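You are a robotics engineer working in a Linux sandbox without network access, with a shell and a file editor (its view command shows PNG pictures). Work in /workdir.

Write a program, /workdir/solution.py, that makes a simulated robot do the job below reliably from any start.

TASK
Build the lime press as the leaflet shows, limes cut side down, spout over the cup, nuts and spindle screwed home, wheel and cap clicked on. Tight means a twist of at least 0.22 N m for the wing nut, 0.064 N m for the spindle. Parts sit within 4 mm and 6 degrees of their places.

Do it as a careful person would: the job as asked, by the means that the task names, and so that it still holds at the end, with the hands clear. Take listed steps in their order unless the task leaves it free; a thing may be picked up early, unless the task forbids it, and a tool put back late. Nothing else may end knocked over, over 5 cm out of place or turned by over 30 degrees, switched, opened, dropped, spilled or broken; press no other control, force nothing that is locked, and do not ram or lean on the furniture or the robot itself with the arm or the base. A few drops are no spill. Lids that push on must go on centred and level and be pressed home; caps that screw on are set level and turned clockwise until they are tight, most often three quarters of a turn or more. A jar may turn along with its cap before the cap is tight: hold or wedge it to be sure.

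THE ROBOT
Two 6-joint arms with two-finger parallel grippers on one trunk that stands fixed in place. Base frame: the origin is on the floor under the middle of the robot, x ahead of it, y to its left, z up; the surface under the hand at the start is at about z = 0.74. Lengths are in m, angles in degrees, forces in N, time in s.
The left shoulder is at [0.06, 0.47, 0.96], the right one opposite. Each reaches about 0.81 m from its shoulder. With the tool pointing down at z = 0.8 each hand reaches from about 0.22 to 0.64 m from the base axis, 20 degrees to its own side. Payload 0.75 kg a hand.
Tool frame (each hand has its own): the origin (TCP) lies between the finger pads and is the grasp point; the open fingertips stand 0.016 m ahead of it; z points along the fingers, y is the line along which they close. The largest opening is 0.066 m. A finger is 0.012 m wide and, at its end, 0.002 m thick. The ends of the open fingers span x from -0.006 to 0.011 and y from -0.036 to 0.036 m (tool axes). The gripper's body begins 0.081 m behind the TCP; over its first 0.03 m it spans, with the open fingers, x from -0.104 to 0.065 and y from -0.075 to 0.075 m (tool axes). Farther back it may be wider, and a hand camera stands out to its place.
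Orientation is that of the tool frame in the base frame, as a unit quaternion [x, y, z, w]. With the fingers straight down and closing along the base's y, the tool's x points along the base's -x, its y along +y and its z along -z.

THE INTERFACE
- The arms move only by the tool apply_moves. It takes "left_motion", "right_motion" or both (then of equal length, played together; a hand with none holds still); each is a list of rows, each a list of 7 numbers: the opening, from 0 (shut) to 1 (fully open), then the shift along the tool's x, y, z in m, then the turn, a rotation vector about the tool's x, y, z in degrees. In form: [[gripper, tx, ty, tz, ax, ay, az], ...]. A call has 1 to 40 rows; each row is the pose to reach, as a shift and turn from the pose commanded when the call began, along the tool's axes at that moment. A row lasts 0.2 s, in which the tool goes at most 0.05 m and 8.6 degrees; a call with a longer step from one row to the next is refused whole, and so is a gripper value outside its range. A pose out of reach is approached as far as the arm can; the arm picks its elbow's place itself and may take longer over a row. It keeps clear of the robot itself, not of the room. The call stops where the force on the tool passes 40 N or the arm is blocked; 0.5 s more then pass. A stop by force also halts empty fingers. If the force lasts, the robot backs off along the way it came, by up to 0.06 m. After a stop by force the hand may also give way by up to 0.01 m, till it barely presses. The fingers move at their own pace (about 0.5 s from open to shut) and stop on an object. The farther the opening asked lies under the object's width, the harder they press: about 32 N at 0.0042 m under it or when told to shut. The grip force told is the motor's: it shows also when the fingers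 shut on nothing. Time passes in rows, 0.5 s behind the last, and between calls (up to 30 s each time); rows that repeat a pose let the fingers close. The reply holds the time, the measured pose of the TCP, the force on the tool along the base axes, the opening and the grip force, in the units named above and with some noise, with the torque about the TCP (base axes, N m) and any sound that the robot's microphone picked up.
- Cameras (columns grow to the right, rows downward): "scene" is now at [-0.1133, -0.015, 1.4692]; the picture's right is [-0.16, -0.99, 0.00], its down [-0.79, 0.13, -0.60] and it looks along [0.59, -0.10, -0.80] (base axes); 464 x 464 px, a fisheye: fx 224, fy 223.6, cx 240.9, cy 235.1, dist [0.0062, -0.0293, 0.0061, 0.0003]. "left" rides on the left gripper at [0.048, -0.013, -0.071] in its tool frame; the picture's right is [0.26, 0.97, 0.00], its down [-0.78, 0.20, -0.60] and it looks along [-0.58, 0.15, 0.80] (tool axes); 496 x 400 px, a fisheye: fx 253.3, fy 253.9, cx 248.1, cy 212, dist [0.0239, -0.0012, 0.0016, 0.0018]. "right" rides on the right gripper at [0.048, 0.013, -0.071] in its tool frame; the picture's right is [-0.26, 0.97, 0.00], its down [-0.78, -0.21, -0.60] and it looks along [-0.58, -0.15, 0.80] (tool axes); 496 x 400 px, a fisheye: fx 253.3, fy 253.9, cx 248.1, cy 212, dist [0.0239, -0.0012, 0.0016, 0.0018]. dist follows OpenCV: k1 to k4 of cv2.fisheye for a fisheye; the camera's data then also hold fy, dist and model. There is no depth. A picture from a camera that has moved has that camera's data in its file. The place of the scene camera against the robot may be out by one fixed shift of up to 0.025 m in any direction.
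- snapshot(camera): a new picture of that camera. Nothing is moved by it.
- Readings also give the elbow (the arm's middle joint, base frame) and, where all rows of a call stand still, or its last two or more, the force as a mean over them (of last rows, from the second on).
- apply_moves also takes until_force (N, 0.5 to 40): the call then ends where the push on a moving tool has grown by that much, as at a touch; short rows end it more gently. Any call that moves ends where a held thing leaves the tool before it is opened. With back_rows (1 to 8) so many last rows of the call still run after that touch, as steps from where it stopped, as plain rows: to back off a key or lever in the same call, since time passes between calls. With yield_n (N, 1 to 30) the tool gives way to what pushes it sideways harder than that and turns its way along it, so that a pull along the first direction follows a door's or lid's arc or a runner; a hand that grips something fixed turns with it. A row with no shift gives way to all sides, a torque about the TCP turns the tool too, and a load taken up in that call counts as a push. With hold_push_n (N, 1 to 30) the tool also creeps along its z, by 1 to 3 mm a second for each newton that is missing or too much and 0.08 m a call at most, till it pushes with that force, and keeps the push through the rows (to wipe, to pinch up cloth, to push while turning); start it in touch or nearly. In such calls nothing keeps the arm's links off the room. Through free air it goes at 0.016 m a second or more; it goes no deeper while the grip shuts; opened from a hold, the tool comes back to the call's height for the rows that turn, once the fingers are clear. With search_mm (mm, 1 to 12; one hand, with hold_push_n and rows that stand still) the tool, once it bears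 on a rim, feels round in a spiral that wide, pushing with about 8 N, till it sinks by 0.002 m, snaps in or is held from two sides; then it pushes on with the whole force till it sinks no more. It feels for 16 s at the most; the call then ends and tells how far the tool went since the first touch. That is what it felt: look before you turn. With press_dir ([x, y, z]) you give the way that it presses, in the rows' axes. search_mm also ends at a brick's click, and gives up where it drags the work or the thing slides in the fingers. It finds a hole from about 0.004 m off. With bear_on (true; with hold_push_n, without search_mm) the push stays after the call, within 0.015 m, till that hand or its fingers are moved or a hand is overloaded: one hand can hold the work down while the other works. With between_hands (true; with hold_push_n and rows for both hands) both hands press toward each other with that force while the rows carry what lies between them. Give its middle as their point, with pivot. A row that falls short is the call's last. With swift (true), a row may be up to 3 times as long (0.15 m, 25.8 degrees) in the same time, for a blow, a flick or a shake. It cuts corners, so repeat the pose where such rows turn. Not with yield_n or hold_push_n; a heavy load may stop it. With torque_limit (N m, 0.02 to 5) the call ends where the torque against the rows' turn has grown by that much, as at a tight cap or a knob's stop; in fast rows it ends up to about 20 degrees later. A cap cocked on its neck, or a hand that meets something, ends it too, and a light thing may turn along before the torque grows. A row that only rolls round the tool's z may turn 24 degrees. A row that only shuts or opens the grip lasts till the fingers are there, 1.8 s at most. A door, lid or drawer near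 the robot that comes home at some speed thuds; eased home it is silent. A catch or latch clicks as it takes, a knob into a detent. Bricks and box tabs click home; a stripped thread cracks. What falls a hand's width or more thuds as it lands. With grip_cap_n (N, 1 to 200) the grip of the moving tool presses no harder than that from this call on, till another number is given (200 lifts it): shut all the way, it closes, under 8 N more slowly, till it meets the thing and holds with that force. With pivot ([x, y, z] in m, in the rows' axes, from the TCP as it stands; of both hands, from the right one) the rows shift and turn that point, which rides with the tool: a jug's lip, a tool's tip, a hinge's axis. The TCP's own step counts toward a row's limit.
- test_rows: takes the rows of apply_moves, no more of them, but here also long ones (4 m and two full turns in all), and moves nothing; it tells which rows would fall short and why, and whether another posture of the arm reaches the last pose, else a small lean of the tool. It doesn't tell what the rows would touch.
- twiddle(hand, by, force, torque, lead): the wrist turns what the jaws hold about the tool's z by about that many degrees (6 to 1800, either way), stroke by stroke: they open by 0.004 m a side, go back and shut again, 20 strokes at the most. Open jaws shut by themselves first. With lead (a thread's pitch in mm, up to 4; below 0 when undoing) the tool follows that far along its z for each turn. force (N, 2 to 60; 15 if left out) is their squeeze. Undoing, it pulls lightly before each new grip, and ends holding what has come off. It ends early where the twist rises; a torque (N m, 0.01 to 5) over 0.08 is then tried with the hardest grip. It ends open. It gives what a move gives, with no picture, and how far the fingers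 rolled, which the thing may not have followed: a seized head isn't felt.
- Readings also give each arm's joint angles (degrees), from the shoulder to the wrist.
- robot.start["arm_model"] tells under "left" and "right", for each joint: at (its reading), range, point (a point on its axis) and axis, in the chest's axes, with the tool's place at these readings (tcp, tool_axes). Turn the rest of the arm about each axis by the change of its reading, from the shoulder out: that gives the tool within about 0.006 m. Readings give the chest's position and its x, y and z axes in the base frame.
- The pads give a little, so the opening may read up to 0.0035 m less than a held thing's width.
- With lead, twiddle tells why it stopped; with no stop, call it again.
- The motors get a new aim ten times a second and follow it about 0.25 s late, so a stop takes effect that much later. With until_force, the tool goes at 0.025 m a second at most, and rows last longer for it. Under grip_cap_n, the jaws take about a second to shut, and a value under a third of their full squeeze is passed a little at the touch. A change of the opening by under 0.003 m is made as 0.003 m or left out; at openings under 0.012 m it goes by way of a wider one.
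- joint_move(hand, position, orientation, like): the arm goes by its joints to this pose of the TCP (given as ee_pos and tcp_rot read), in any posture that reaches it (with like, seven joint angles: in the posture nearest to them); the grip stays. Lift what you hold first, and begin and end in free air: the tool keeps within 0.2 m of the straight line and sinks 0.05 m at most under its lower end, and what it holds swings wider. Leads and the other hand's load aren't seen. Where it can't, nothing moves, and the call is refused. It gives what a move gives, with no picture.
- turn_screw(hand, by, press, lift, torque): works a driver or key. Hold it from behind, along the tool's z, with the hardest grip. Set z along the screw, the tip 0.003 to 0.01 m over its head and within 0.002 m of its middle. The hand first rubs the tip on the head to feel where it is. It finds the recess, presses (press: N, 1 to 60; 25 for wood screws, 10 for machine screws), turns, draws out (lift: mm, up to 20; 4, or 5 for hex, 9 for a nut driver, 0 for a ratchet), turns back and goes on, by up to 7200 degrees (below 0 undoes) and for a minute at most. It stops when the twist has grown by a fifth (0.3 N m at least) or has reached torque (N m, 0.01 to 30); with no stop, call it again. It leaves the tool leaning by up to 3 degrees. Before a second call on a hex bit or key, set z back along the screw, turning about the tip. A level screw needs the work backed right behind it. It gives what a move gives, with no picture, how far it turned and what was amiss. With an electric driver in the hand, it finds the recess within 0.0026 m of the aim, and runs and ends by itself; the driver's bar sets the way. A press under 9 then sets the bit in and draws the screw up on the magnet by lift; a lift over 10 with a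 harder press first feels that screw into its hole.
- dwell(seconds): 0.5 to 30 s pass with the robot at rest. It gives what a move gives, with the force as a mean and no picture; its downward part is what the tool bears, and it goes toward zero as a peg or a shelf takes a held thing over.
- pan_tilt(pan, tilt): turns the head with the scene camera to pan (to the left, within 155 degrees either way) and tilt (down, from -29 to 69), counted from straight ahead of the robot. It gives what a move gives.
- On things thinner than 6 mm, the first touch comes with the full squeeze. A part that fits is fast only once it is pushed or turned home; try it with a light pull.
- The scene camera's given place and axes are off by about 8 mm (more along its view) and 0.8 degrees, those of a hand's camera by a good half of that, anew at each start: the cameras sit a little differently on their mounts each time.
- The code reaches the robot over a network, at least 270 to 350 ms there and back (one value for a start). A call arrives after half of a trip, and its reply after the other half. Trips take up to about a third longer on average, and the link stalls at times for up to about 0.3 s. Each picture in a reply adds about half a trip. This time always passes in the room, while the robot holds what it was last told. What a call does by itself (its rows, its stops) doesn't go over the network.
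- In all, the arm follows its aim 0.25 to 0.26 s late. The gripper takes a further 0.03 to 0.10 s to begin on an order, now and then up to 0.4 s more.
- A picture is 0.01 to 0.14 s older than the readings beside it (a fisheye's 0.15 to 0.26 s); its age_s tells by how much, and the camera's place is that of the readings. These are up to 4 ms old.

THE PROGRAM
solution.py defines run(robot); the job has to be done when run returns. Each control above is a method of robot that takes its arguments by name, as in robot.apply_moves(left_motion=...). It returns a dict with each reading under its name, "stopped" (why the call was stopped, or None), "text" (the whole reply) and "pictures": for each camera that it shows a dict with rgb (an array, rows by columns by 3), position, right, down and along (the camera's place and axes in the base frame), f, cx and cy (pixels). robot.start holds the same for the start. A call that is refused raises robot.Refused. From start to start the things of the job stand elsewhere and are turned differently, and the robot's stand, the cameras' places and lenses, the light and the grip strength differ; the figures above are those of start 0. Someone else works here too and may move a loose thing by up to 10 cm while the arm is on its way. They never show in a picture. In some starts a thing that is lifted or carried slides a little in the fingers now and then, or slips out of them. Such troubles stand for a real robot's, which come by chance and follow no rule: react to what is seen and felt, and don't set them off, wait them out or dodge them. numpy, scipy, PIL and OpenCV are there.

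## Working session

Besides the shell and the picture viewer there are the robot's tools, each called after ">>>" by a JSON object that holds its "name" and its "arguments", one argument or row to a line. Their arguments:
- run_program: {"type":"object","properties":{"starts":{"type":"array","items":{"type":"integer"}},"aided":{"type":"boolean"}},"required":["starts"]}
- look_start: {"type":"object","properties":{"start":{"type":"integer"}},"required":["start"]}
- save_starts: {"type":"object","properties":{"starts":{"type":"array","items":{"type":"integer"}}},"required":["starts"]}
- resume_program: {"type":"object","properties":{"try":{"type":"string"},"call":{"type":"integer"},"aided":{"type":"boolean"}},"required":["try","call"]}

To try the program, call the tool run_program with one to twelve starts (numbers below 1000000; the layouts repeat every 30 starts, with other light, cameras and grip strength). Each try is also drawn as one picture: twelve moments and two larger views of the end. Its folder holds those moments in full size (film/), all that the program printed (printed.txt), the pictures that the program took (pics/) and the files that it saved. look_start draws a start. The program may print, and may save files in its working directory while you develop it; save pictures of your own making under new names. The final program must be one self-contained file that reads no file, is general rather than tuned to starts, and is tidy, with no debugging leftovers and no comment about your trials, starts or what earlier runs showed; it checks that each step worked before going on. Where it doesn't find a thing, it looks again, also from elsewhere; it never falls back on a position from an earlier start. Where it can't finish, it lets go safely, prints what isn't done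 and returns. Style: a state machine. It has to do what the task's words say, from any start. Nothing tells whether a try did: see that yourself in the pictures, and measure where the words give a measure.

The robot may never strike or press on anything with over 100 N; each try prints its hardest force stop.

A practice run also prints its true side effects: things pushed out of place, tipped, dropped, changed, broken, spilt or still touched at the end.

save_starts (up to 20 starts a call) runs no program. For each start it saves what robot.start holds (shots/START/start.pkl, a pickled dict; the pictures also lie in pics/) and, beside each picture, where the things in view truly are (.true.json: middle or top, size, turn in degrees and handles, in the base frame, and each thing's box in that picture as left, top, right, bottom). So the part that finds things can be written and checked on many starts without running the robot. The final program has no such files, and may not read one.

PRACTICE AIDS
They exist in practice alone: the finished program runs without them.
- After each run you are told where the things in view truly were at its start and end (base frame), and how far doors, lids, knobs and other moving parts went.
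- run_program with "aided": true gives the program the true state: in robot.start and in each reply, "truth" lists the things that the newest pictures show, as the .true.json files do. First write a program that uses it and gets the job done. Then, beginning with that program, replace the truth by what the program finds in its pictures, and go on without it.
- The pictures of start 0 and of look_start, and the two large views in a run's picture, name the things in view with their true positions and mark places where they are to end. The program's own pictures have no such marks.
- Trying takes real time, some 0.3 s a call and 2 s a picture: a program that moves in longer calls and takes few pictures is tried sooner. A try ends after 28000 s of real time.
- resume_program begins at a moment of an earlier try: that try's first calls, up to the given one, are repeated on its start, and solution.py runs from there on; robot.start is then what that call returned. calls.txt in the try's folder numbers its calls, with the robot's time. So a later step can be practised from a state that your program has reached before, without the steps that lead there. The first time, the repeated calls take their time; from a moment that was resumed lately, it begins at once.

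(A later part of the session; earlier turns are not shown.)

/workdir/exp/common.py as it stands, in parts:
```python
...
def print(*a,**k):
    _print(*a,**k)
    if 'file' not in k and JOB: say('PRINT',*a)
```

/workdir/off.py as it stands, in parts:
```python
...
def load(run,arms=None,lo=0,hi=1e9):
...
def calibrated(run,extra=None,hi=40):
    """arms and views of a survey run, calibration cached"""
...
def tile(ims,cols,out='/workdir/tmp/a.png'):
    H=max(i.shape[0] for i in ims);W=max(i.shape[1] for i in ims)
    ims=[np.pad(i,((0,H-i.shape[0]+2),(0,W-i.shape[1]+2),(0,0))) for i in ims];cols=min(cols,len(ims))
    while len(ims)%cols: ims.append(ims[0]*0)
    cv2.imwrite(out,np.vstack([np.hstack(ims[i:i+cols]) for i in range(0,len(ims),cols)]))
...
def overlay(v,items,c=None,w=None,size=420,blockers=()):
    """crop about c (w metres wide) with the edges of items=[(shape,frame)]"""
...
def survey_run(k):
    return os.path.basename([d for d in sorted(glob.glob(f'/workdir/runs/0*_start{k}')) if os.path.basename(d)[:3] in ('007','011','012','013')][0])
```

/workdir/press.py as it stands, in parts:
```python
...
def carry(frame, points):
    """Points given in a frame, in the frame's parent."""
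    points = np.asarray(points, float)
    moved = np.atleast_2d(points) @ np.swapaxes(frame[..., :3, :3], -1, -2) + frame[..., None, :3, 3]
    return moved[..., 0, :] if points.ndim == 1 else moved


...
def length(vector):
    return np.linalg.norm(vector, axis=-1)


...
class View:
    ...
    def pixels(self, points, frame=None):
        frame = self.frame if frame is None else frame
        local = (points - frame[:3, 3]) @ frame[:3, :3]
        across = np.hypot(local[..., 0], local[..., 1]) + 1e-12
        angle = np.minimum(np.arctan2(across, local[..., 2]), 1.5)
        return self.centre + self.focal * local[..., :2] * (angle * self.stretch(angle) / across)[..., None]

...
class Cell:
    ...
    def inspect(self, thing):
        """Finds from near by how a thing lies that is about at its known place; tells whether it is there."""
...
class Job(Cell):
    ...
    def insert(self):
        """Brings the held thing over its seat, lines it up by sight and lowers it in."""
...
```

View /workdir/runs/025_start0/film.png

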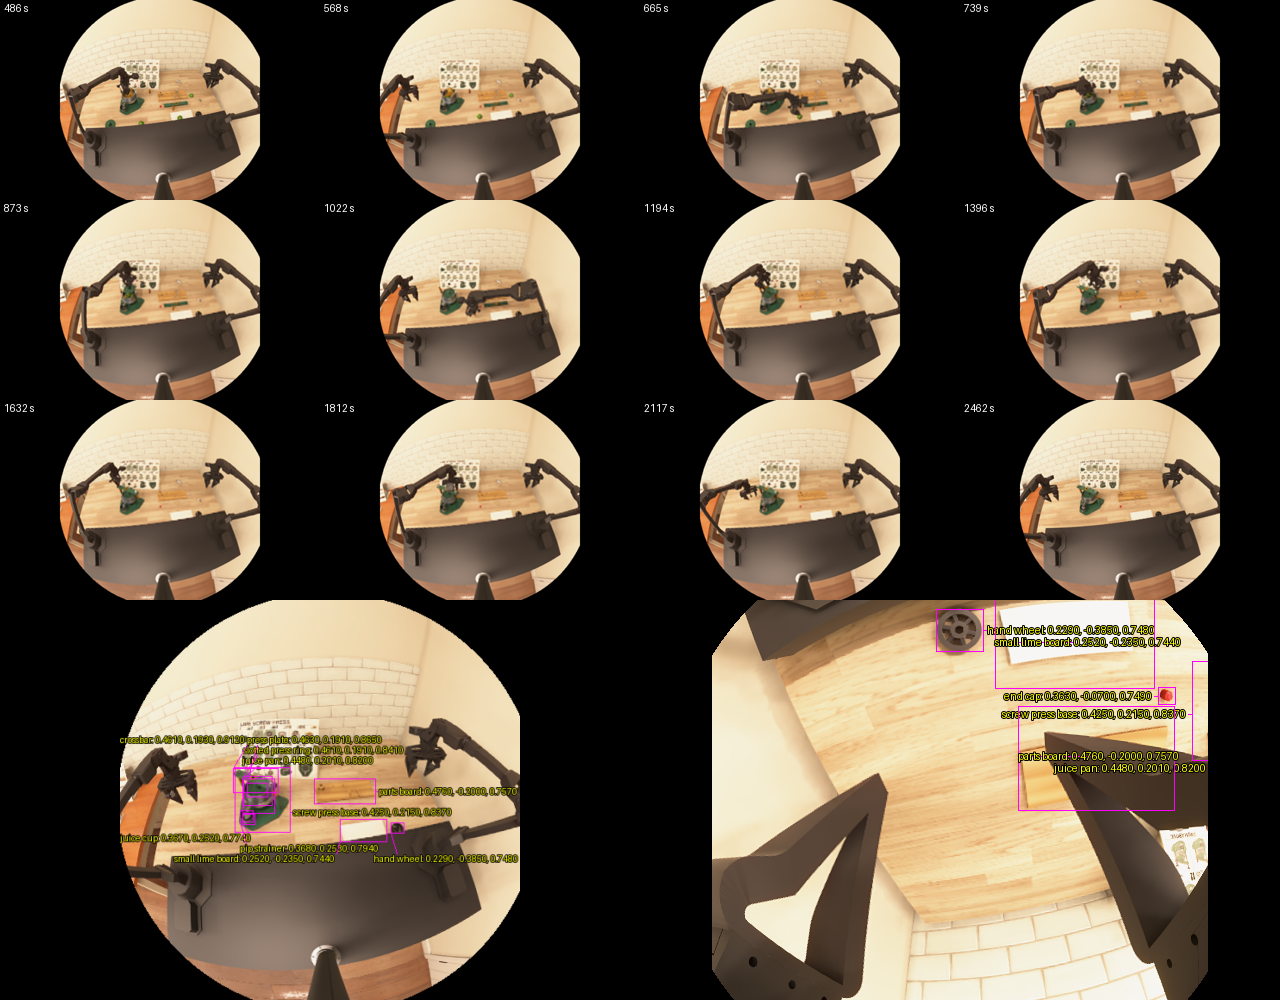

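View /workdir/tmp/a.png

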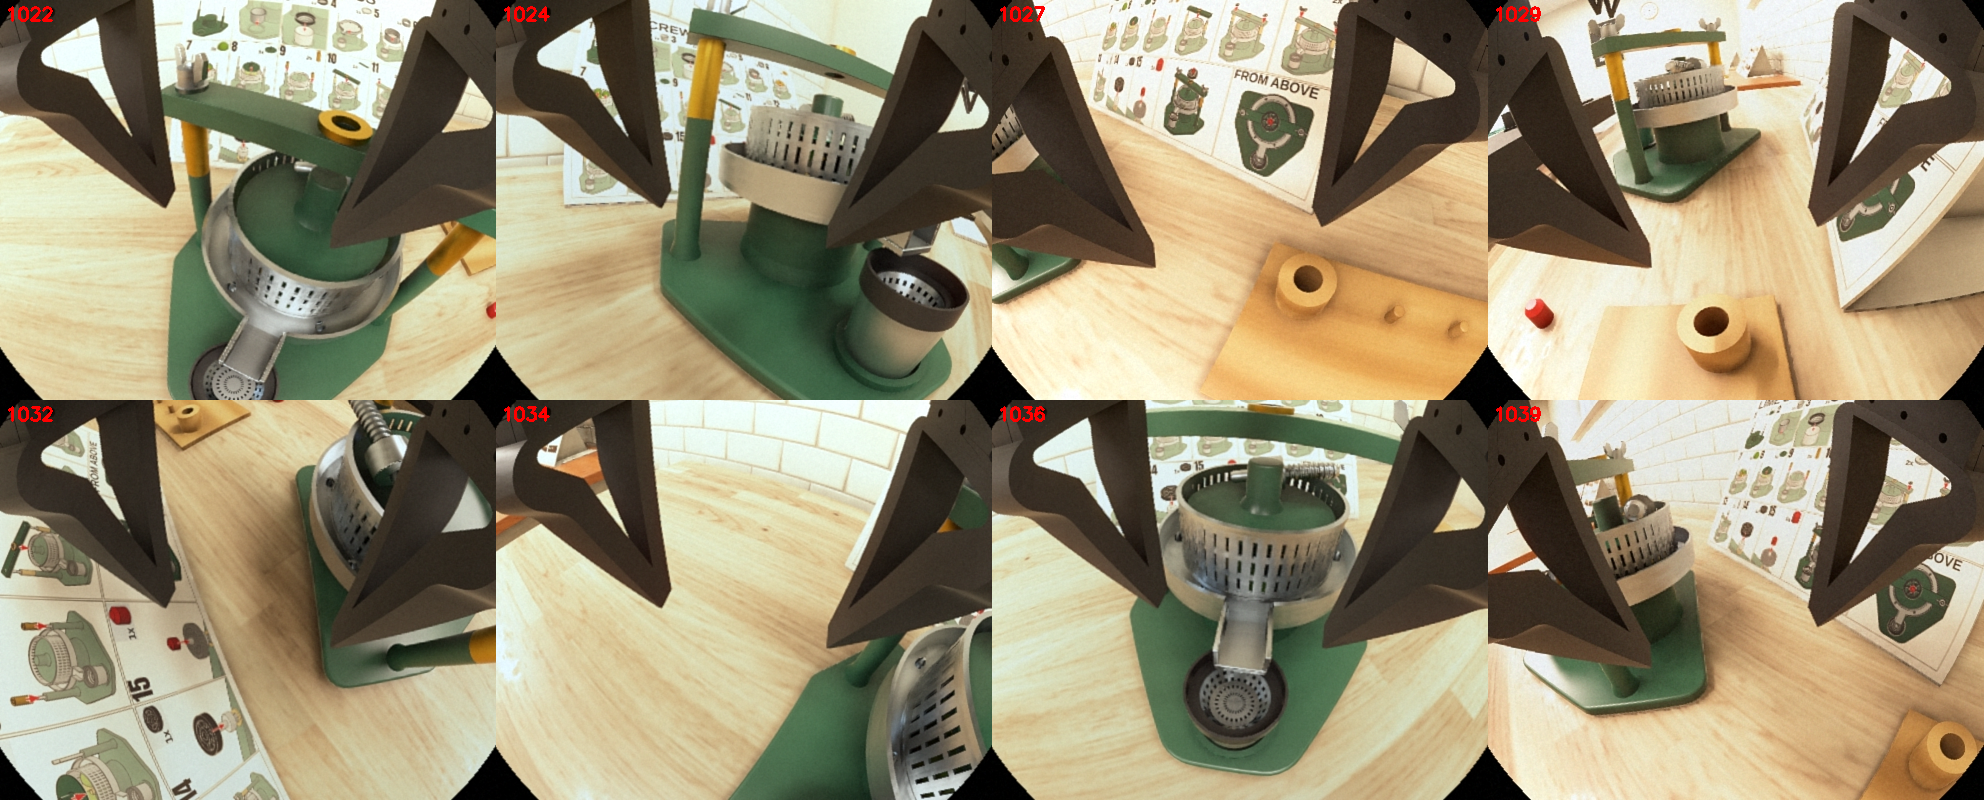

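```bash
cd /workdir && for r in 020 022 024 025; do echo == $r; grep -h -E "HELD|left the tool" runs/${r}_start0/trace.txt | awk '{ $2=""; print }' | cut -c1-110 | awk '!s[$4]++ || /left the/ || 1' | python3 -c "
import sys,re
last=None
for l in sys.stdin:
    if 'HELD' in l:
        n=l.split()[3]; k=int(l.split()[0])
        if last is None or n!=last[0] or k-last[1]>8: print(l.rstrip())
        last=(n,k)
    else: print(l.rstrip())
"; done
```

```text
== 020
50  fit HELD pan [50] 0.30 [0.3 1.2 0. ] [-0.4 1.5 0.7] 0.1s
88  fit HELD cup [88] 0.45 [-0.2 -0.1 -1.9] [-0.2 -0.6 -0. ] 0.1s
116  fit HELD strainer [116] 0.44 [ 0.5 -0.3 0. ] [-0.2 1. -0. ] 0.1s
147  fit HELD pan [147] 0.34 [-2.2 1.1 0.1] [-1.3 0.2 -1.3] 0.1s
== 022
149  fit HELD pan [149] 0.44 [-2.2 0.8 2.6] [ 0.5 -0.6 -1.4] 0.1s
183  fit HELD ring [183] 0.55 [-5.6 -0.3 0.5] [ 0. -0.1 -0. ] 0.1s
217  fit HELD sieve [217] 0.52 [ 0.4 0.3 -0.3] [0.6 0.3 0. ] 0.1s
251  fit HELD lime [251] 0.35 [ 0. -0.3 -0.3] [ 0.2 -0. 0.1] 0.1s
279  fit HELD lime [279] 0.43 [-3.6 0.4 4.8] [-0.6 8.8 -0.3] 0.1s
== 024
246  fit HELD lime [246] 0.34 [-0.3 -0.4 -0.4] [0. 0. 0.] 0.0s
269  fit HELD lime [269] 0.28 [-0.3 -0.5 0.4] [ 0. -0. 0.] 0.0s
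287  fit HELD lime [287] 0.37 [ 1.3 -0.7 0.3] [0. 0. 0.] 0.0s
311  fit HELD lime [311] 0.35 [-3.3 -0.7 4.7] [0. 0. 0.] 0.0s
329  fit HELD lime [329] 0.34 [-0.5 0.5 0.4] [-0. -0. 0.] 0.0s
414  fit HELD lime [414] 0.32 [-0.9 0.1 -0.1] [-0. -0. -0.] 0.1s
436  fit HELD plate [436] 0.50 [ 0. -0.1 -0.1] [ 0.2 -0.4 0. ] 0.1s
460  fit HELD sleeve [460] 0.69 [ 0. 0.1 -0.4] [ 0.1 0. -0.1] 0.1s
478  fit HELD sleeve [478] 0.57 [-0.3 -0.1 -0.8] [0. 0.2 0. ] 0.1s
503  fit HELD sleeve [503] 0.60 [ 0.7 0.2 -0. ] [0. 0.2 0. ] 0.1s
520  fit HELD sleeve [520] 0.66 [ 0.1 -0.1 -0.4] [ 0.1 -0.1 -0. ] 0.0s
== 025
545  fit HELD crossbar [545] 0.61 [-0.1 0.2 -0.6] [ 0.1 -0.2 0.1] 0.1s
563  fit HELD crossbar [563] 0.58 [ 0.1 -0.2 0. ] [ 0.3 -0.2 0.1] 0.1s
586  fit HELD crossbar [586] 0.56 [-0.2 -0.1 -1. ] [-0.2 -0.1 -0.1] 0.1s
597  fit HELD crossbar [597] 0.58 [ 0.1 -0.3 -1.5] [ 0.3 0.1 -0.2] 0.1s
620  fit HELD washer [620] 0.52 [-0. 0.1 0.2] [ 0. 0.5 -0. ] 0.0s
640  fit HELD washer [640] 0.48 [ 0.1 0.1 -0.1] [-0.1 -0.5 -0. ] 0.0s
666  fit HELD washer [666] 0.52 [-0. 0.1 -0. ] [ 0.2 -0. 0. ] 0.1s
684  fit HELD washer [684] 0.46 [ 1.9 -0.1 0.2] [-0. -0.2 0. ] 0.1s
708  fit HELD nut [708] 0.30 [-0.4 -1. -0.2] [ 5.4 -2.4 2.8] 0.1s
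726  fit HELD nut [726] 0.40 [-0.9 0.2 0.4] [ 0.8 5.1 -10.7] 0.1s
843  fit HELD nut [843] 0.49 [0.9 0.8 0.5] [-1.3 -4.6 5.6] 0.0s
862  fit HELD nut [862] 0.44 [-0.5 -0. -0.4] [-0.1 -0.3 -0.8] 0.1s
970  r 24 [311. -38.2 792. ] err [ 72. -212.4 -89.7] [ 9.8 -1.5 22.2] F [-4. -2. -1.1] op0.0 stopped in row 12
999  fit HELD spindle [999] 0.35 [ 0.7 -0.1 -0.7] [-0.2 1.1 -0.4] 0.1s
1019  l 35 [ 471.3 225.6 1011.1] err [-22.5 -3. -18.3] [ 0.6 -0.1 -2.6] F [-0.3 -0.2 -0.3] op0.0 stopped in ro
```

```bash
cd /workdir && cat > tmp/w.py <<'E'
import sys,pickle,cv2,numpy as np,off,press as P
sys.path.insert(0,'/workdir')
res=[]
for k in range(30):
    try:
        run=off.survey_run(k);arms,views=off.calibrated(run)[:2]
    except Exception as e: print(k,e);continue
    break
import inspect
print(inspect.getsource(off))
E
PYTHONPATH=. python3 tmp/w.py | head -90; ls runs tmp | head -120 | tr '\n' ' '
```

```text
runs: 003_start0 004_start0 005_start14 006_start14 007_start0 007_start14 008_start0 009_start0 010_start0 011_start1 011_start10 011_start11 011_start12 011_start2 011_start3 011_start4 011_start5 011_start6 011_start7 011_start8 011_start9 012_start13 012_start15 012_start16 012_start17 012_start18 012_start19 012_start20 012_start21 012_start22 012_start23 012_start24 012_start25 013_start26 013_start27 013_start28 013_start29 014_start0 015_start0 016_start0 017_start0 018_start0 019_start0 020_start0 021_start0 022_start0 023_start0 024_start0 025_start0 mock  tmp: R.pkl a.png b.png ba005.pkl c.png c0.txt c1.txt cal_007_start0.pkl cal_007_start14.pkl cal_011_start1.pkl cal_011_start10.pkl cal_011_start11.pkl cal_011_start12.pkl cal_011_start2.pkl cal_011_start3.pkl cal_011_start4.pkl cal_011_start5.pkl cal_011_start6.pkl cal_011_start7.pkl cal_011_start8.pkl cal_011_start9.pkl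 cal_012_start13.pkl cal_012_start15.pkl cal_012_start16.pkl cal_012_start17.pkl cal_012_start18.pkl cal_012_start19.pkl cal_012_start20.pkl cal_012_start21.pkl cal_012_start22.pkl cal_012_start23.pkl cal_012_start24.pkl cal_012_start25.pkl cal_013_start26.pkl cal_013_start27.pkl cal_013_start28.pkl cal_013_start29.pkl cfg.json d0.txt d1.txt dall.txt det0.pkl det1.pkl det10.pkl det11.pkl det12.pkl det13.pkl det14.pkl det15.pkl det16.pkl det17.pkl det18.pkl det19.pkl det2.pkl det20.pkl det21.pkl det22.pkl det23.pkl det24.pkl det25.pkl det26.pkl det27.pkl det28.pkl det29.pkl det3.pkl det4.pkl det5.pkl Traceback (most recent call last):
  File "/workdir/tmp/w.py", line 1, in <module>
    import sys,pickle,cv2,numpy as np,off,press as P
ModuleNotFoundError: No module named 'cv2'
```

```bash
cd /workdir && echo "PP=$PYTHONPATH"; cat off.py dry.py par.sh mock.py; python3 -c "
import pickle,off,press
d=pickle.load(open('tmp/det0.pkl','rb'));print(type(d),len(d),d[0] if isinstance(d,(list,tuple)) else d)" | cut -c1-300
```

```text
"""offline replay helpers"""
import sys,pickle,glob,json,cv2,numpy as np
sys.path.insert(0,'/workdir')
import press as P
from dev import readlog,rundir,snaps
np.set_printoptions(precision=3,suppress=True,linewidth=170)
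class Fake:
    def __init__(s,run):
        s.dir=rundir(run);s.log=readlog(s.dir);s.start=s.log[0][3]
        for c,p in s.start['pictures'].items(): p['rgb']=cv2.imread(f'{s.dir}/pics/000_{c}.png')[...,::-1]
def load(run,arms=None,lo=0,hi=1e9):
    f=Fake(run)
    arms=arms or [P.Arm(f,'left'),P.Arm(f,'right')];views=[]
    for s in snaps(run):
        if not lo<=s['n']<=hi: continue
        pic=dict(s['c']);pic['rgb']=cv2.imread(s['file'])[...,::-1]
        if s['cam']=='scene': v=P.View(pic)
        else:
            a=arms[s['cam']=='right'];a.take_reading(s['r']);v=P.View(pic,a)
        v.n=s['n'];views.append(v)
    return arms,views
def truth(start):
    out=[]
    for t in json.load(open(f'/workdir/shots/{start%30}/pics/000_scene.true.json')) if 0 else []: pass
    return out
import os
def calibrated(run,extra=None,hi=40):
    """arms and views of a survey run, calibration cached"""
    arms,views=load(run,hi=hi);f=f'/workdir/tmp/cal_{os.path.basename(rundir(run))}.pkl'
    if not os.path.exists(f):
        P.calibrate(arms,views);pickle.dump(([(a.offset,a.sag,a.mount) for a in arms],[v.frame for v in views]),open(f,'wb'))
    c,fr=pickle.load(open(f,'rb'))
    for a,(o,s,m) in zip(arms,c): a.offset,a.sag,a.mount=o,s,m
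    for v,k in zip(views,fr): v.locate();v.frame=k
    return arms,views
def rect(v,o,ex,ey,w,h,s):
    """picture laid on the plane through o (centre), ex to the right, ey up; w,h in mm; s px/mm"""
    gx=(np.arange(int(w*s))+.5)/s-w/2;gy=h/2-(np.arange(int(h*s))+.5)/s
    pts=np.array(o)+(gx[None,:,None]*np.array(ex)+gy[:,None,None]*np.array(ey))*1e-3
    return cv2.remap(np.ascontiguousarray(v.rgb[...,::-1]),v.pixels(pts).astype(np.float32),None,cv2.INTER_CUBIC)
def tile(ims,cols,out='/workdir/tmp/a.png'):
    H=max(i.shape[0] for i in ims);W=max(i.shape[1] for i in ims)
    ims=[np.pad(i,((0,H-i.shape[0]+2),(0,W-i.shape[1]+2),(0,0))) for i in ims];cols=min(cols,len(ims))
    while len(ims)%cols: ims.append(ims[0]*0)
    cv2.imwrite(out,np.vstack([np.hstack(ims[i:i+cols]) for i in range(0,len(ims),cols)]))
def label(im,t): cv2.putText(im,str(t),(4,16),0,0.5,(0,0,255),1,cv2.LINE_AA);return im
def things(start):
    seen={}
    for f in glob.glob(f'/workdir/shots/{start%30}/pics/*.true.json'):
        for t in json.load(open(f))['things']: seen[(t['name'],tuple(t['centre']))]=t
    return list(seen.values())
def tri(pairs):
    A=np.zeros((3,3));b=np.zeros(3)
    for v,uv in pairs:
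        r=v.frame[:3,:3]@v.local_rays(np.array(uv,float));M=np.eye(3)-np.outer(r,r);A+=M;b+=M@v.eye
    return np.linalg.solve(A,b)
def overlay(v,items,c=None,w=None,size=420,blockers=()):
    """crop about c (w metres wide) with the edges of items=[(shape,frame)]"""
    im=np.ascontiguousarray(v.rgb[...,::-1])
    if c is None: u0=np.array([248,200.]);half=248
    else: u0=v.pixels(np.array(c));half=max(12,w/2*253/P.length(np.array(c)-v.eye))
    k=size/2/half;M=np.array([[-k,0,size/2+k*u0[0]],[0,-k,size/2+k*u0[1]]])
    out=cv2.warpAffine(im,M,(size,size),flags=cv2.INTER_CUBIC)
    for i,(sh,f) in enumerate(items):
        _,px,_=P.seen_edges(sh,f,v,list(blockers)+[P.Thing(next(n for n,k in P.KINDS.items() if k is it[0]),it[1]) for j,it in enumerate(items) if j!=i],400)
        for p in px@M[:,:2].T+M[:,2]: cv2.circle(out,tuple(np.round(p*16).astype(int).tolist()),14,(255,0,255),-1,cv2.LINE_AA,4)
    return label(out,getattr(v,'n',''))
def survey_run(k):
    return os.path.basename([d for d in sorted(glob.glob(f'/workdir/runs/0*_start{k}')) if os.path.basename(d)[:3] in ('007','011','012','013')][0])
"""kinematic dry run of the planners"""
import off,det,press as P,numpy as np,sys,time,pickle,cv2
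from press import *
def draw(things,extra,out):
    h=P.height_map(things);im=cv2.applyColorMap(np.clip(np.sqrt(np.maximum(h,0))*5,0,255).astype(np.uint8),cv2.COLORMAP_TURBO)
    if extra is not None: im[extra]=im[extra]//2+100
    return cv2.resize(im[150:850,350:1600][::-1,::-1],None,fx=.4,fy=.4,interpolation=cv2.INTER_AREA)
def dry(k,verbose=False):
    arms,_=off.calibrated(off.survey_run(k));things=det.things(k);edge=pickle.load(open(f'tmp/det{k}.pkl','rb'))[1]
    base=things[0];ys=np.concatenate([t.points[:,1] for t in things]);area=np.array([[edge,min(ys)],[0.76,max(ys)+.17]])
    t0=time.time();frames=plan_drag(base,things,arms,area);cover=swept_cells(frames);c,holds=rod_holds(frames,arms,Terrain([t for t in things if t.name in FIXTURES],arms))
    line=f'{k}: base {base.frame[:2,3].round(2)} {bearing(base.frame[:3,0])/DEG:.0f} -> {frames[-1][:2,3].round(2)} {bearing(frames[-1][:3,0])/DEG:.0f} hold {c:.1f} awk {base_awkwardness(frames[-1],arms[0]):.1f} {time.time()-t0:.0f}s |'
    im=[off.label(draw(things,cover,None),k)]
    Q={a.side:a.solve(pose((0.3,0.4*a.sign,1.03),pointing_down())) for a in arms}
    def do(th,seat,keep=None):
        others=[t for t in things if t is not th];terr=Terrain(others,arms);taken=terr.maps[0]>0
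        if keep is not None: taken=taken|keep
        tr=plan_transfer(th,seat,base,arms,terr,staging_frames(th,arms,taken,area),keep is None)
        if tr.seat: tr.goal=tr.seat.on(base)@tr.end_turn
        a=tr.arm;t1=th.frame@tr.start_turn@tr.grasp.tool;t2=shifted(tr.goal,Z*(tr.seat.release*MM if tr.seat else 0))@tr.grasp.tool;hp=hand_points(opening_for(tr.grasp,TIGHT_GAP))
        q1=a.solve(shifted(t1,Z*.04));pickle.dump((Q[a.side],q1,[(t.name,t.frame) for t in things]),open(f'tmp/route{k}.pkl','wb'));r1=route(a,Q[a.side],q1,Terrain(things,arms),hp)
        q2=a.solve(shifted(t2,Z*(.03+((tr.seat.entry-tr.seat.release)*MM if tr.seat else 0))))
        r2=route(a,q1,q2,terr,np.concatenate([hp,carry(inverse(tr.grasp.tool),th.kind.points[::4])]));Q[a.side]=q2
        rm=[terr.room(a,a.solve(t)[None],hand_points(opening_for(tr.grasp,g)))[0] for t,g in((t1,TIGHT_GAP),(t2,RELEASE_GAP))]
        th.frame=tr.seat.on(base) if tr.seat else tr.goal;th.seat=tr.seat
        ln=[angle_between(t[:3,2],-Z)/DEG for t in(t1,t2)]
        if verbose: print(th.name,a.side,'seat' if tr.seat else th.frame[:3,3],'lean',np.round(ln),'room',rm,'q',np.round(a.solve(t1)/DEG),np.round(a.solve(t2)/DEG),len(r1),len(r2),'top',a.tool_at(r2)[:,2,3].max().round(2))
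        return f' {th.name}{a.side[0].upper()}'+(f'{max(ln):.0f}' if max(ln)>25 else '')+(f'!{min(rm)}' if min(rm)<4 else '')
    n=0
    try:
        for th in things:
            if th.name not in (*FIXTURES,'base') and cover[map_cells(th.points)].any(): line+=do(th,next(s for s in SEATS if s.name==th.name),cover);n+=1
        base.frame=frames[-1];line+=' ||';im.append(draw(things,None,None))
        for seat in SEATS:
            c=[t for t in things if t.name==seat.name and not t.seat]
            if not c: line+=f' NO-{seat.name}';continue
            th=min(c,key=lambda t:length(t.middle-arms[0].shoulder))
            for _ in range(4):
                s=do(th,seat);n+=1
                if verbose or not th.seat or '!' in s or s[-1].isdigit(): line+=s
                if th.seat: break
    except Failed as e:
        line+=f' FAILED {th.name} {e}'
        terr=Terrain([t for t in things if t is not th],arms);st=staging_frames(th,arms,terr.maps[0]>0,area)
        line+=f' [at {th.frame[:3,3].round(3)} axis {th.frame[:3,2].round(2)} y {th.frame[:3,1].round(2)} pick {[grasp_costs(a,th.name,th.frame[None],terr)[0].min().round(1) for a in arms]} staging {len(st)} {[grasp_costs(a,th.name,st,terr)[0].min(initial=99).round(1) for a in arms]}]'.replace('np.float64','')
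        im.append(draw(things,None,None))
    print(line,n,f'{time.time()-t0:.0f}s',flush=True)
    cv2.imwrite(f'tmp/dry{k}.png',np.hstack(im))
if __name__=='__main__':
    ks=eval(sys.argv[1])
    for k in ks:
        try: dry(k,len(ks)==1)
        except Failed as e: print(k,'FAILED',e)
export OMP_NUM_THREADS=1 OPENBLAS_NUM_THREADS=1
python3 $1 "list($2)[::2]" > tmp/p0.txt 2>&1 & python3 $1 "list($2)[1::2]" > tmp/p1.txt 2>&1; wait; cat tmp/p0.txt tmp/p1.txt | sort -n
"""python3 mock.py : runs solution.py (harness build) from the checkpoint in tmp/cfg.json on a kinematic mock; fits always succeed"""
import os,sys,json,pickle,numpy as np,time
sys.path.insert(0,'/workdir');os.makedirs('/workdir/runs/mock',exist_ok=True);os.chdir('/workdir/runs/mock')
import solution as S,dev
from scipy.spatial.transform import Rotation as Rot
class Refused(Exception): pass
class Mock:
    Refused=Refused
    def __init__(s):
        s.s0=pickle.load(open('/workdir/shots/0/start.pkl','rb'));s.start={'pictures':{}};s.clock=0;s.aim={};s.op={};s.rolled=0
    def reply(s,stopped=None):
        r=dict(clock=s.clock,stopped=stopped,text='',pictures={})
        for a in S.JOB.arms:
            h=a.side;q=s.aim.setdefault(h,a.aim.copy());m=q+a.lag(q,a.heading)*1.0;e,_,_,t=S.chain(a.shoulder,m)
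            r.update({h+'_joint angles':np.insert(m*a.reading_signs/S.DEG,2,0),h+'_ee_pos':t[:3,3],h+'_tcp_rot':Rot.from_matrix(t[:3,:3]).as_quat(),h+'_elbow':e,h+'_opening':s.op.setdefault(h,a.opening),h+'_grip_force':0,h+'_contact_force':[0,0,0],h+'_moment':[0,0,0]})
        return r
    def apply_moves(s,**kw):
        stop=None;s.clock+=.85
        for a in S.JOB.arms:
            rows=kw.get(a.side+'_motion')
            if not rows: continue
            json.dumps(kw);assert 1<=len(rows)<=40;rows=np.array(rows);assert np.isfinite(rows).all()
            q=s.aim.setdefault(a.side,a.aim.copy());T=a.tool_at(q)@S.pose(rows[:,1:4],Rot.from_rotvec(rows[:,4:],degrees=True).as_matrix())
            d=S.inverse(np.array([a.tool_at(q),*T[:-1]]))@T;pure=not rows[:,1:6].any()
            if S.length(d[:,:3,3]).max()>.05 or S.length(S.rotation_vector(d[:,:3,:3])).max()>(24 if pure else 8.6)*S.DEG: raise Refused('step')
            n=a.solve(T[-1]);n[5]=q[5]+rows[-1,6]*S.DEG if pure else n[5];assert np.isfinite(n).all() and abs(n[5])<181*S.DEG,n
            s.aim[a.side]=n;s.clock+=.2*len(rows);t=S.JOB.transfer
            w=.0076 if not t else .0092 if t.thing.name=='spindle' and S.length(t.thing.middle[:2]-S.JOB.base.middle[:2])<.01 else t.grasp.width
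            s.op[a.side]=rows[-1,0]*.066 if rows[-1,0]>0 else w-.0005
            if 'torque_limit' in kw:
                s.rolled+=rows[-1,6]
                if s.rolled>700: stop='torque';s.rolled=650 if s.rolled<2000 and rows[-1,6]>40 else 0
        return s.reply(stop)
    def joint_move(s,hand,position,orientation,like):
        a=S.JOB.arms[hand=='right'];s.aim[hand]=np.delete(like,2)*S.DEG*a.reading_signs;return s.reply()
    def snapshot(s,camera): s.clock+=.3;return {'pictures':{camera:s.s0['pictures'][camera]}}
S.fit_pose=lambda shape,frame,*a,**k:(frame.copy(),.5)
S.aim_spout=lambda *a:None
if __name__=='__main__': S.run(Mock())
<class 'tuple'> 2 [('base', array([[-1.   ,  0.03 , -0.003,  0.442],
       [-0.03 , -1.   ,  0.005,  0.088],
       [-0.003,  0.005,  1.   ,  0.74 ],
       [ 0.   ,  0.   ,  0.   ,  1.   ]]), 0.533225000939652), ('leaflet', array([[ 0.976,  0.219,  0.005,  0.618],
       [-0.219,  0.976, -0.002,  0.129],
       [-0.005,  0.001,  1.   ,  0.743],
       [ 0.   ,  0.   ,  0.   ,  1.   ]]), 0.44877144469307495), ('rack', array([[ 1.   ,  0.002,  0.   ,  0.477],
       [-0.002,  1.   , -0.001, -0.198],
       [-0.   ,  0.001,  1.   ,  0.74 ],
       [ 0.   ,  0.   ,  0.   ,  1.   ]]), 0.36126039899842627), ('board', array([[ 1.   , -0.001,  0.   ,  0.254],
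       [ 0.001,  1.   , -0.001, -0.232],
       [-0.   ,  0.001,  1.   ,  0.74 ],
       [ 0.   ,  0.   ,  0.   ,  1.   ]]), 0.525434432578938), ('pan', array([[-0.998,  0.064,  0.012,  0.449],
       [-0.064, -0.998,  0.003,  0.306],
       [ 0.013,  0.002,  1.   ,  0.739],
       [ 0.   ,  0.   ,  0.   ,  1.   ]]), 0.3568179807819043), ('ring', array([[ 1.   ,  0.024, -0.003,  0.466],
       [-0.024,  1.   ,  0.004,  0.471],
       [ 0.003, -0.004,  1.   ,  0.74 ],
       [ 0.   ,  0.   ,  0.   ,  1.   ]]), 0.5336385251314574), ('plate', array([[ 1.   ,  0.016,  0.003,  0.24 ],
       [-0.016,  1.   ,  0.004,  0.394],
       [-0.003, -0.005,  1.   ,  0.74 ],
       [ 0.   ,  0.   ,  0.   ,  1.   ]]), 0.6338038201393144), ('sieve', array([[ 1.   ,  0.004, -0.006,  0.312],
       [-0.004,  1.   ,  0.019,  0.545],
       [ 0.006, -0.019,  1.   ,  0.742],
       [ 0.   ,  0.   ,  0.   ,  1.   ]]), 0.5056762712091477), ('crossbar', array([[ 1.   ,  0.008, -0.021,  0.368],
       [-0.008,  1.   , -0.001, -0.208],
       [ 0.021,  0.001,  1.   ,  0.74 ],
       [ 0.   ,  0.   ,  0.   ,  1.   ]]), 0.6412945143058031), ('lime', array([[ 0.999,  0.009,  0.038,  0.229],
       [-0.009,  1.   ,  0.009,  0.111],
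       [-0.038, -0.009,  0.999,  0.74 ],
       [ 0.   ,  0.   ,  0.   ,  1.   ]]), 0.67320593591627), ('lime', array([[ 0.997, -0.016,  0.071,  0.225],
       [ 0.018,  0.999, -0.026, -0.207],
       [-0.071,  0.027,  0.997,  0.748],
       [ 0.   ,  0.   ,  0.   ,  1.   ]]), 0.6424274896158189), ('lime', array([[ 1.   , -0.009,  0.016,  0.449],
       [ 0.008,  1.   ,  0.011, -0.388],
       [-0.016, -0.011,  1.   ,  0.739],
       [ 0.   ,  0.   ,  0.   ,  1.   ]]), 0.6120091510694546), ('wheel', array([[ 0.997,  0.079,  0.007,  0.231],
       [-0.079,  0.997, -0.003, -0.383],
       [-0.008,  0.002,  1.   ,  0.739],
       [ 0.   ,  0.   ,  0.   ,  1.   ]]), 0.5663412997851472), ('strainer', array([[ 1.   , -0.008,  0.01 ,  0.265],
       [ 0.008,  1.   , -0.014,  0.255],
       [-0.009,  0.014,  1.   ,  0.74 ],
       [ 0.   ,  0.   ,  0.   ,  1.   ]]), 0.5122102743117996), ('cup', array([[ 1.   ,  0.027, -0.001,  0.222],
       [-0.027,  0.999, -0.024, -0.072],
       [ 0.001,  0.024,  1.   ,  0.741],
       [ 0.   ,  0.   ,  0.   ,  1.   ]]), 0.46570928890409835), ('cap', array([[ 1.   ,  0.003, -0.003,  0.366],
       [-0.003,  1.   ,  0.005, -0.067],
       [ 0.003, -0.005,  1.   ,  0.74 ],
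       [ 0.   ,  0.   ,  0.   ,  1.   ]]), 0.552471461412732), ('sleeve', array([[ 0.999,  0.042, -0.003,  0.319],
       [-0.042,  0.999,  0.004, -0.172],
       [ 0.003, -0.004,  1.   ,  0.74 ],
       [ 0.   ,  0.   ,  0.   ,  1.   ]]), 0.6069575235513519), ('sleeve', array([[ 0.999, -0.053, -0.009,  0.543],
       [ 0.054,  0.999,  0.002,  0.014],
       [ 0.009, -0.003,  1.   ,  0.74 ],
       [ 0.   ,  0.   ,  0.   ,  1.   ]]), 0.6007623205888625), ('washer', array([[ 0.997, -0.008,  0.079,  0.45 ],
       [ 0.011,  0.999, -0.038, -0.258],
       [-0.079,  0.038,  0.996,  0.756],
       [ 0.   ,  0.   ,  0.   ,  1.   ]]), 0.49211541436145506), ('washer', array([[ 1.   ,  0.017, -0.005,  0.45 ],
       [-0.017,  0.998, -0.065, -0.217],
       [ 0.004,  0.065,  0.998,  0.756],
       [ 0.   ,  0.   ,  0.   ,  1.   ]]), 0.4764917006494287), ('spindle', array([[ 0.148, -0.696,  0.703,  0.618],
       [ 0.11 ,  0.718,  0.687, -0.341],
       [-0.983, -0.024,  0.182,  0.746],
       [ 0.   ,  0.   ,  0.   ,  1.   ]]), 0.34205202476295016), ('nut', array([[ 0.001, -0.586, -0.81 ,  0.516],
       [ 0.014, -0.81 ,  0.586, -0.255],
       [-1.   , -0.011,  0.008,  0.756],
       [ 0.   ,  0.   ,  0.   ,  1.   ]]), 0.4646999213084081), ('nut', array([[-0.042, -0.871, -0.49 ,  0.377],
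       [-0.047, -0.488,  0.871, -0.464],
       [-0.998,  0.06 , -0.021,  0.749],
       [ 0.   ,  0.   ,  0.   ,  1.   ]]), 0.35658181550751167)]
```

```bash
cd /workdir && cat > tmp/w.py <<'E'
import pickle,cv2,numpy as np,off,press as P
out={'wheel':[],'spindle':[]}
for k in range(30):
    arms,views=off.calibrated(off.survey_run(k));d=pickle.load(open(f'tmp/det{k}.pkl','rb'))[0]
    for name in out:
        for n,f,s in d:
            if n==name:
                c=P.carry(f,np.array([0,0,.016 if n=='wheel' else .07]))
                for v in views:
                    if v.arm is None: continue
                    px=v.pixels(c)
                    if 40<px[0]<450 and 190<px[1]<380: out[name].append((P.length(v.eye-c),k,v,c))
    for name in out: out[name]=sorted(out[name],key=lambda t:t[0])[:5]
ims=[off.overlay(v,[],c,0.065,size=380) for name in out for _,k,v,c in out[name]]
print([(round(d,3),k) for name in out for d,k,v,c in out[name]])
off.tile(ims,5)
E
python3 tmp/w.py
```

```text
[(np.float64(0.21), 20), (np.float64(0.219), 7), (np.float64(0.222), 11), (np.float64(0.223), 18), (np.float64(0.281), 24), (np.float64(0.209), 4), (np.float64(0.25), 10), (np.float64(0.276), 25), (np.float64(0.324), 24), (np.float64(0.327), 7)]
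```

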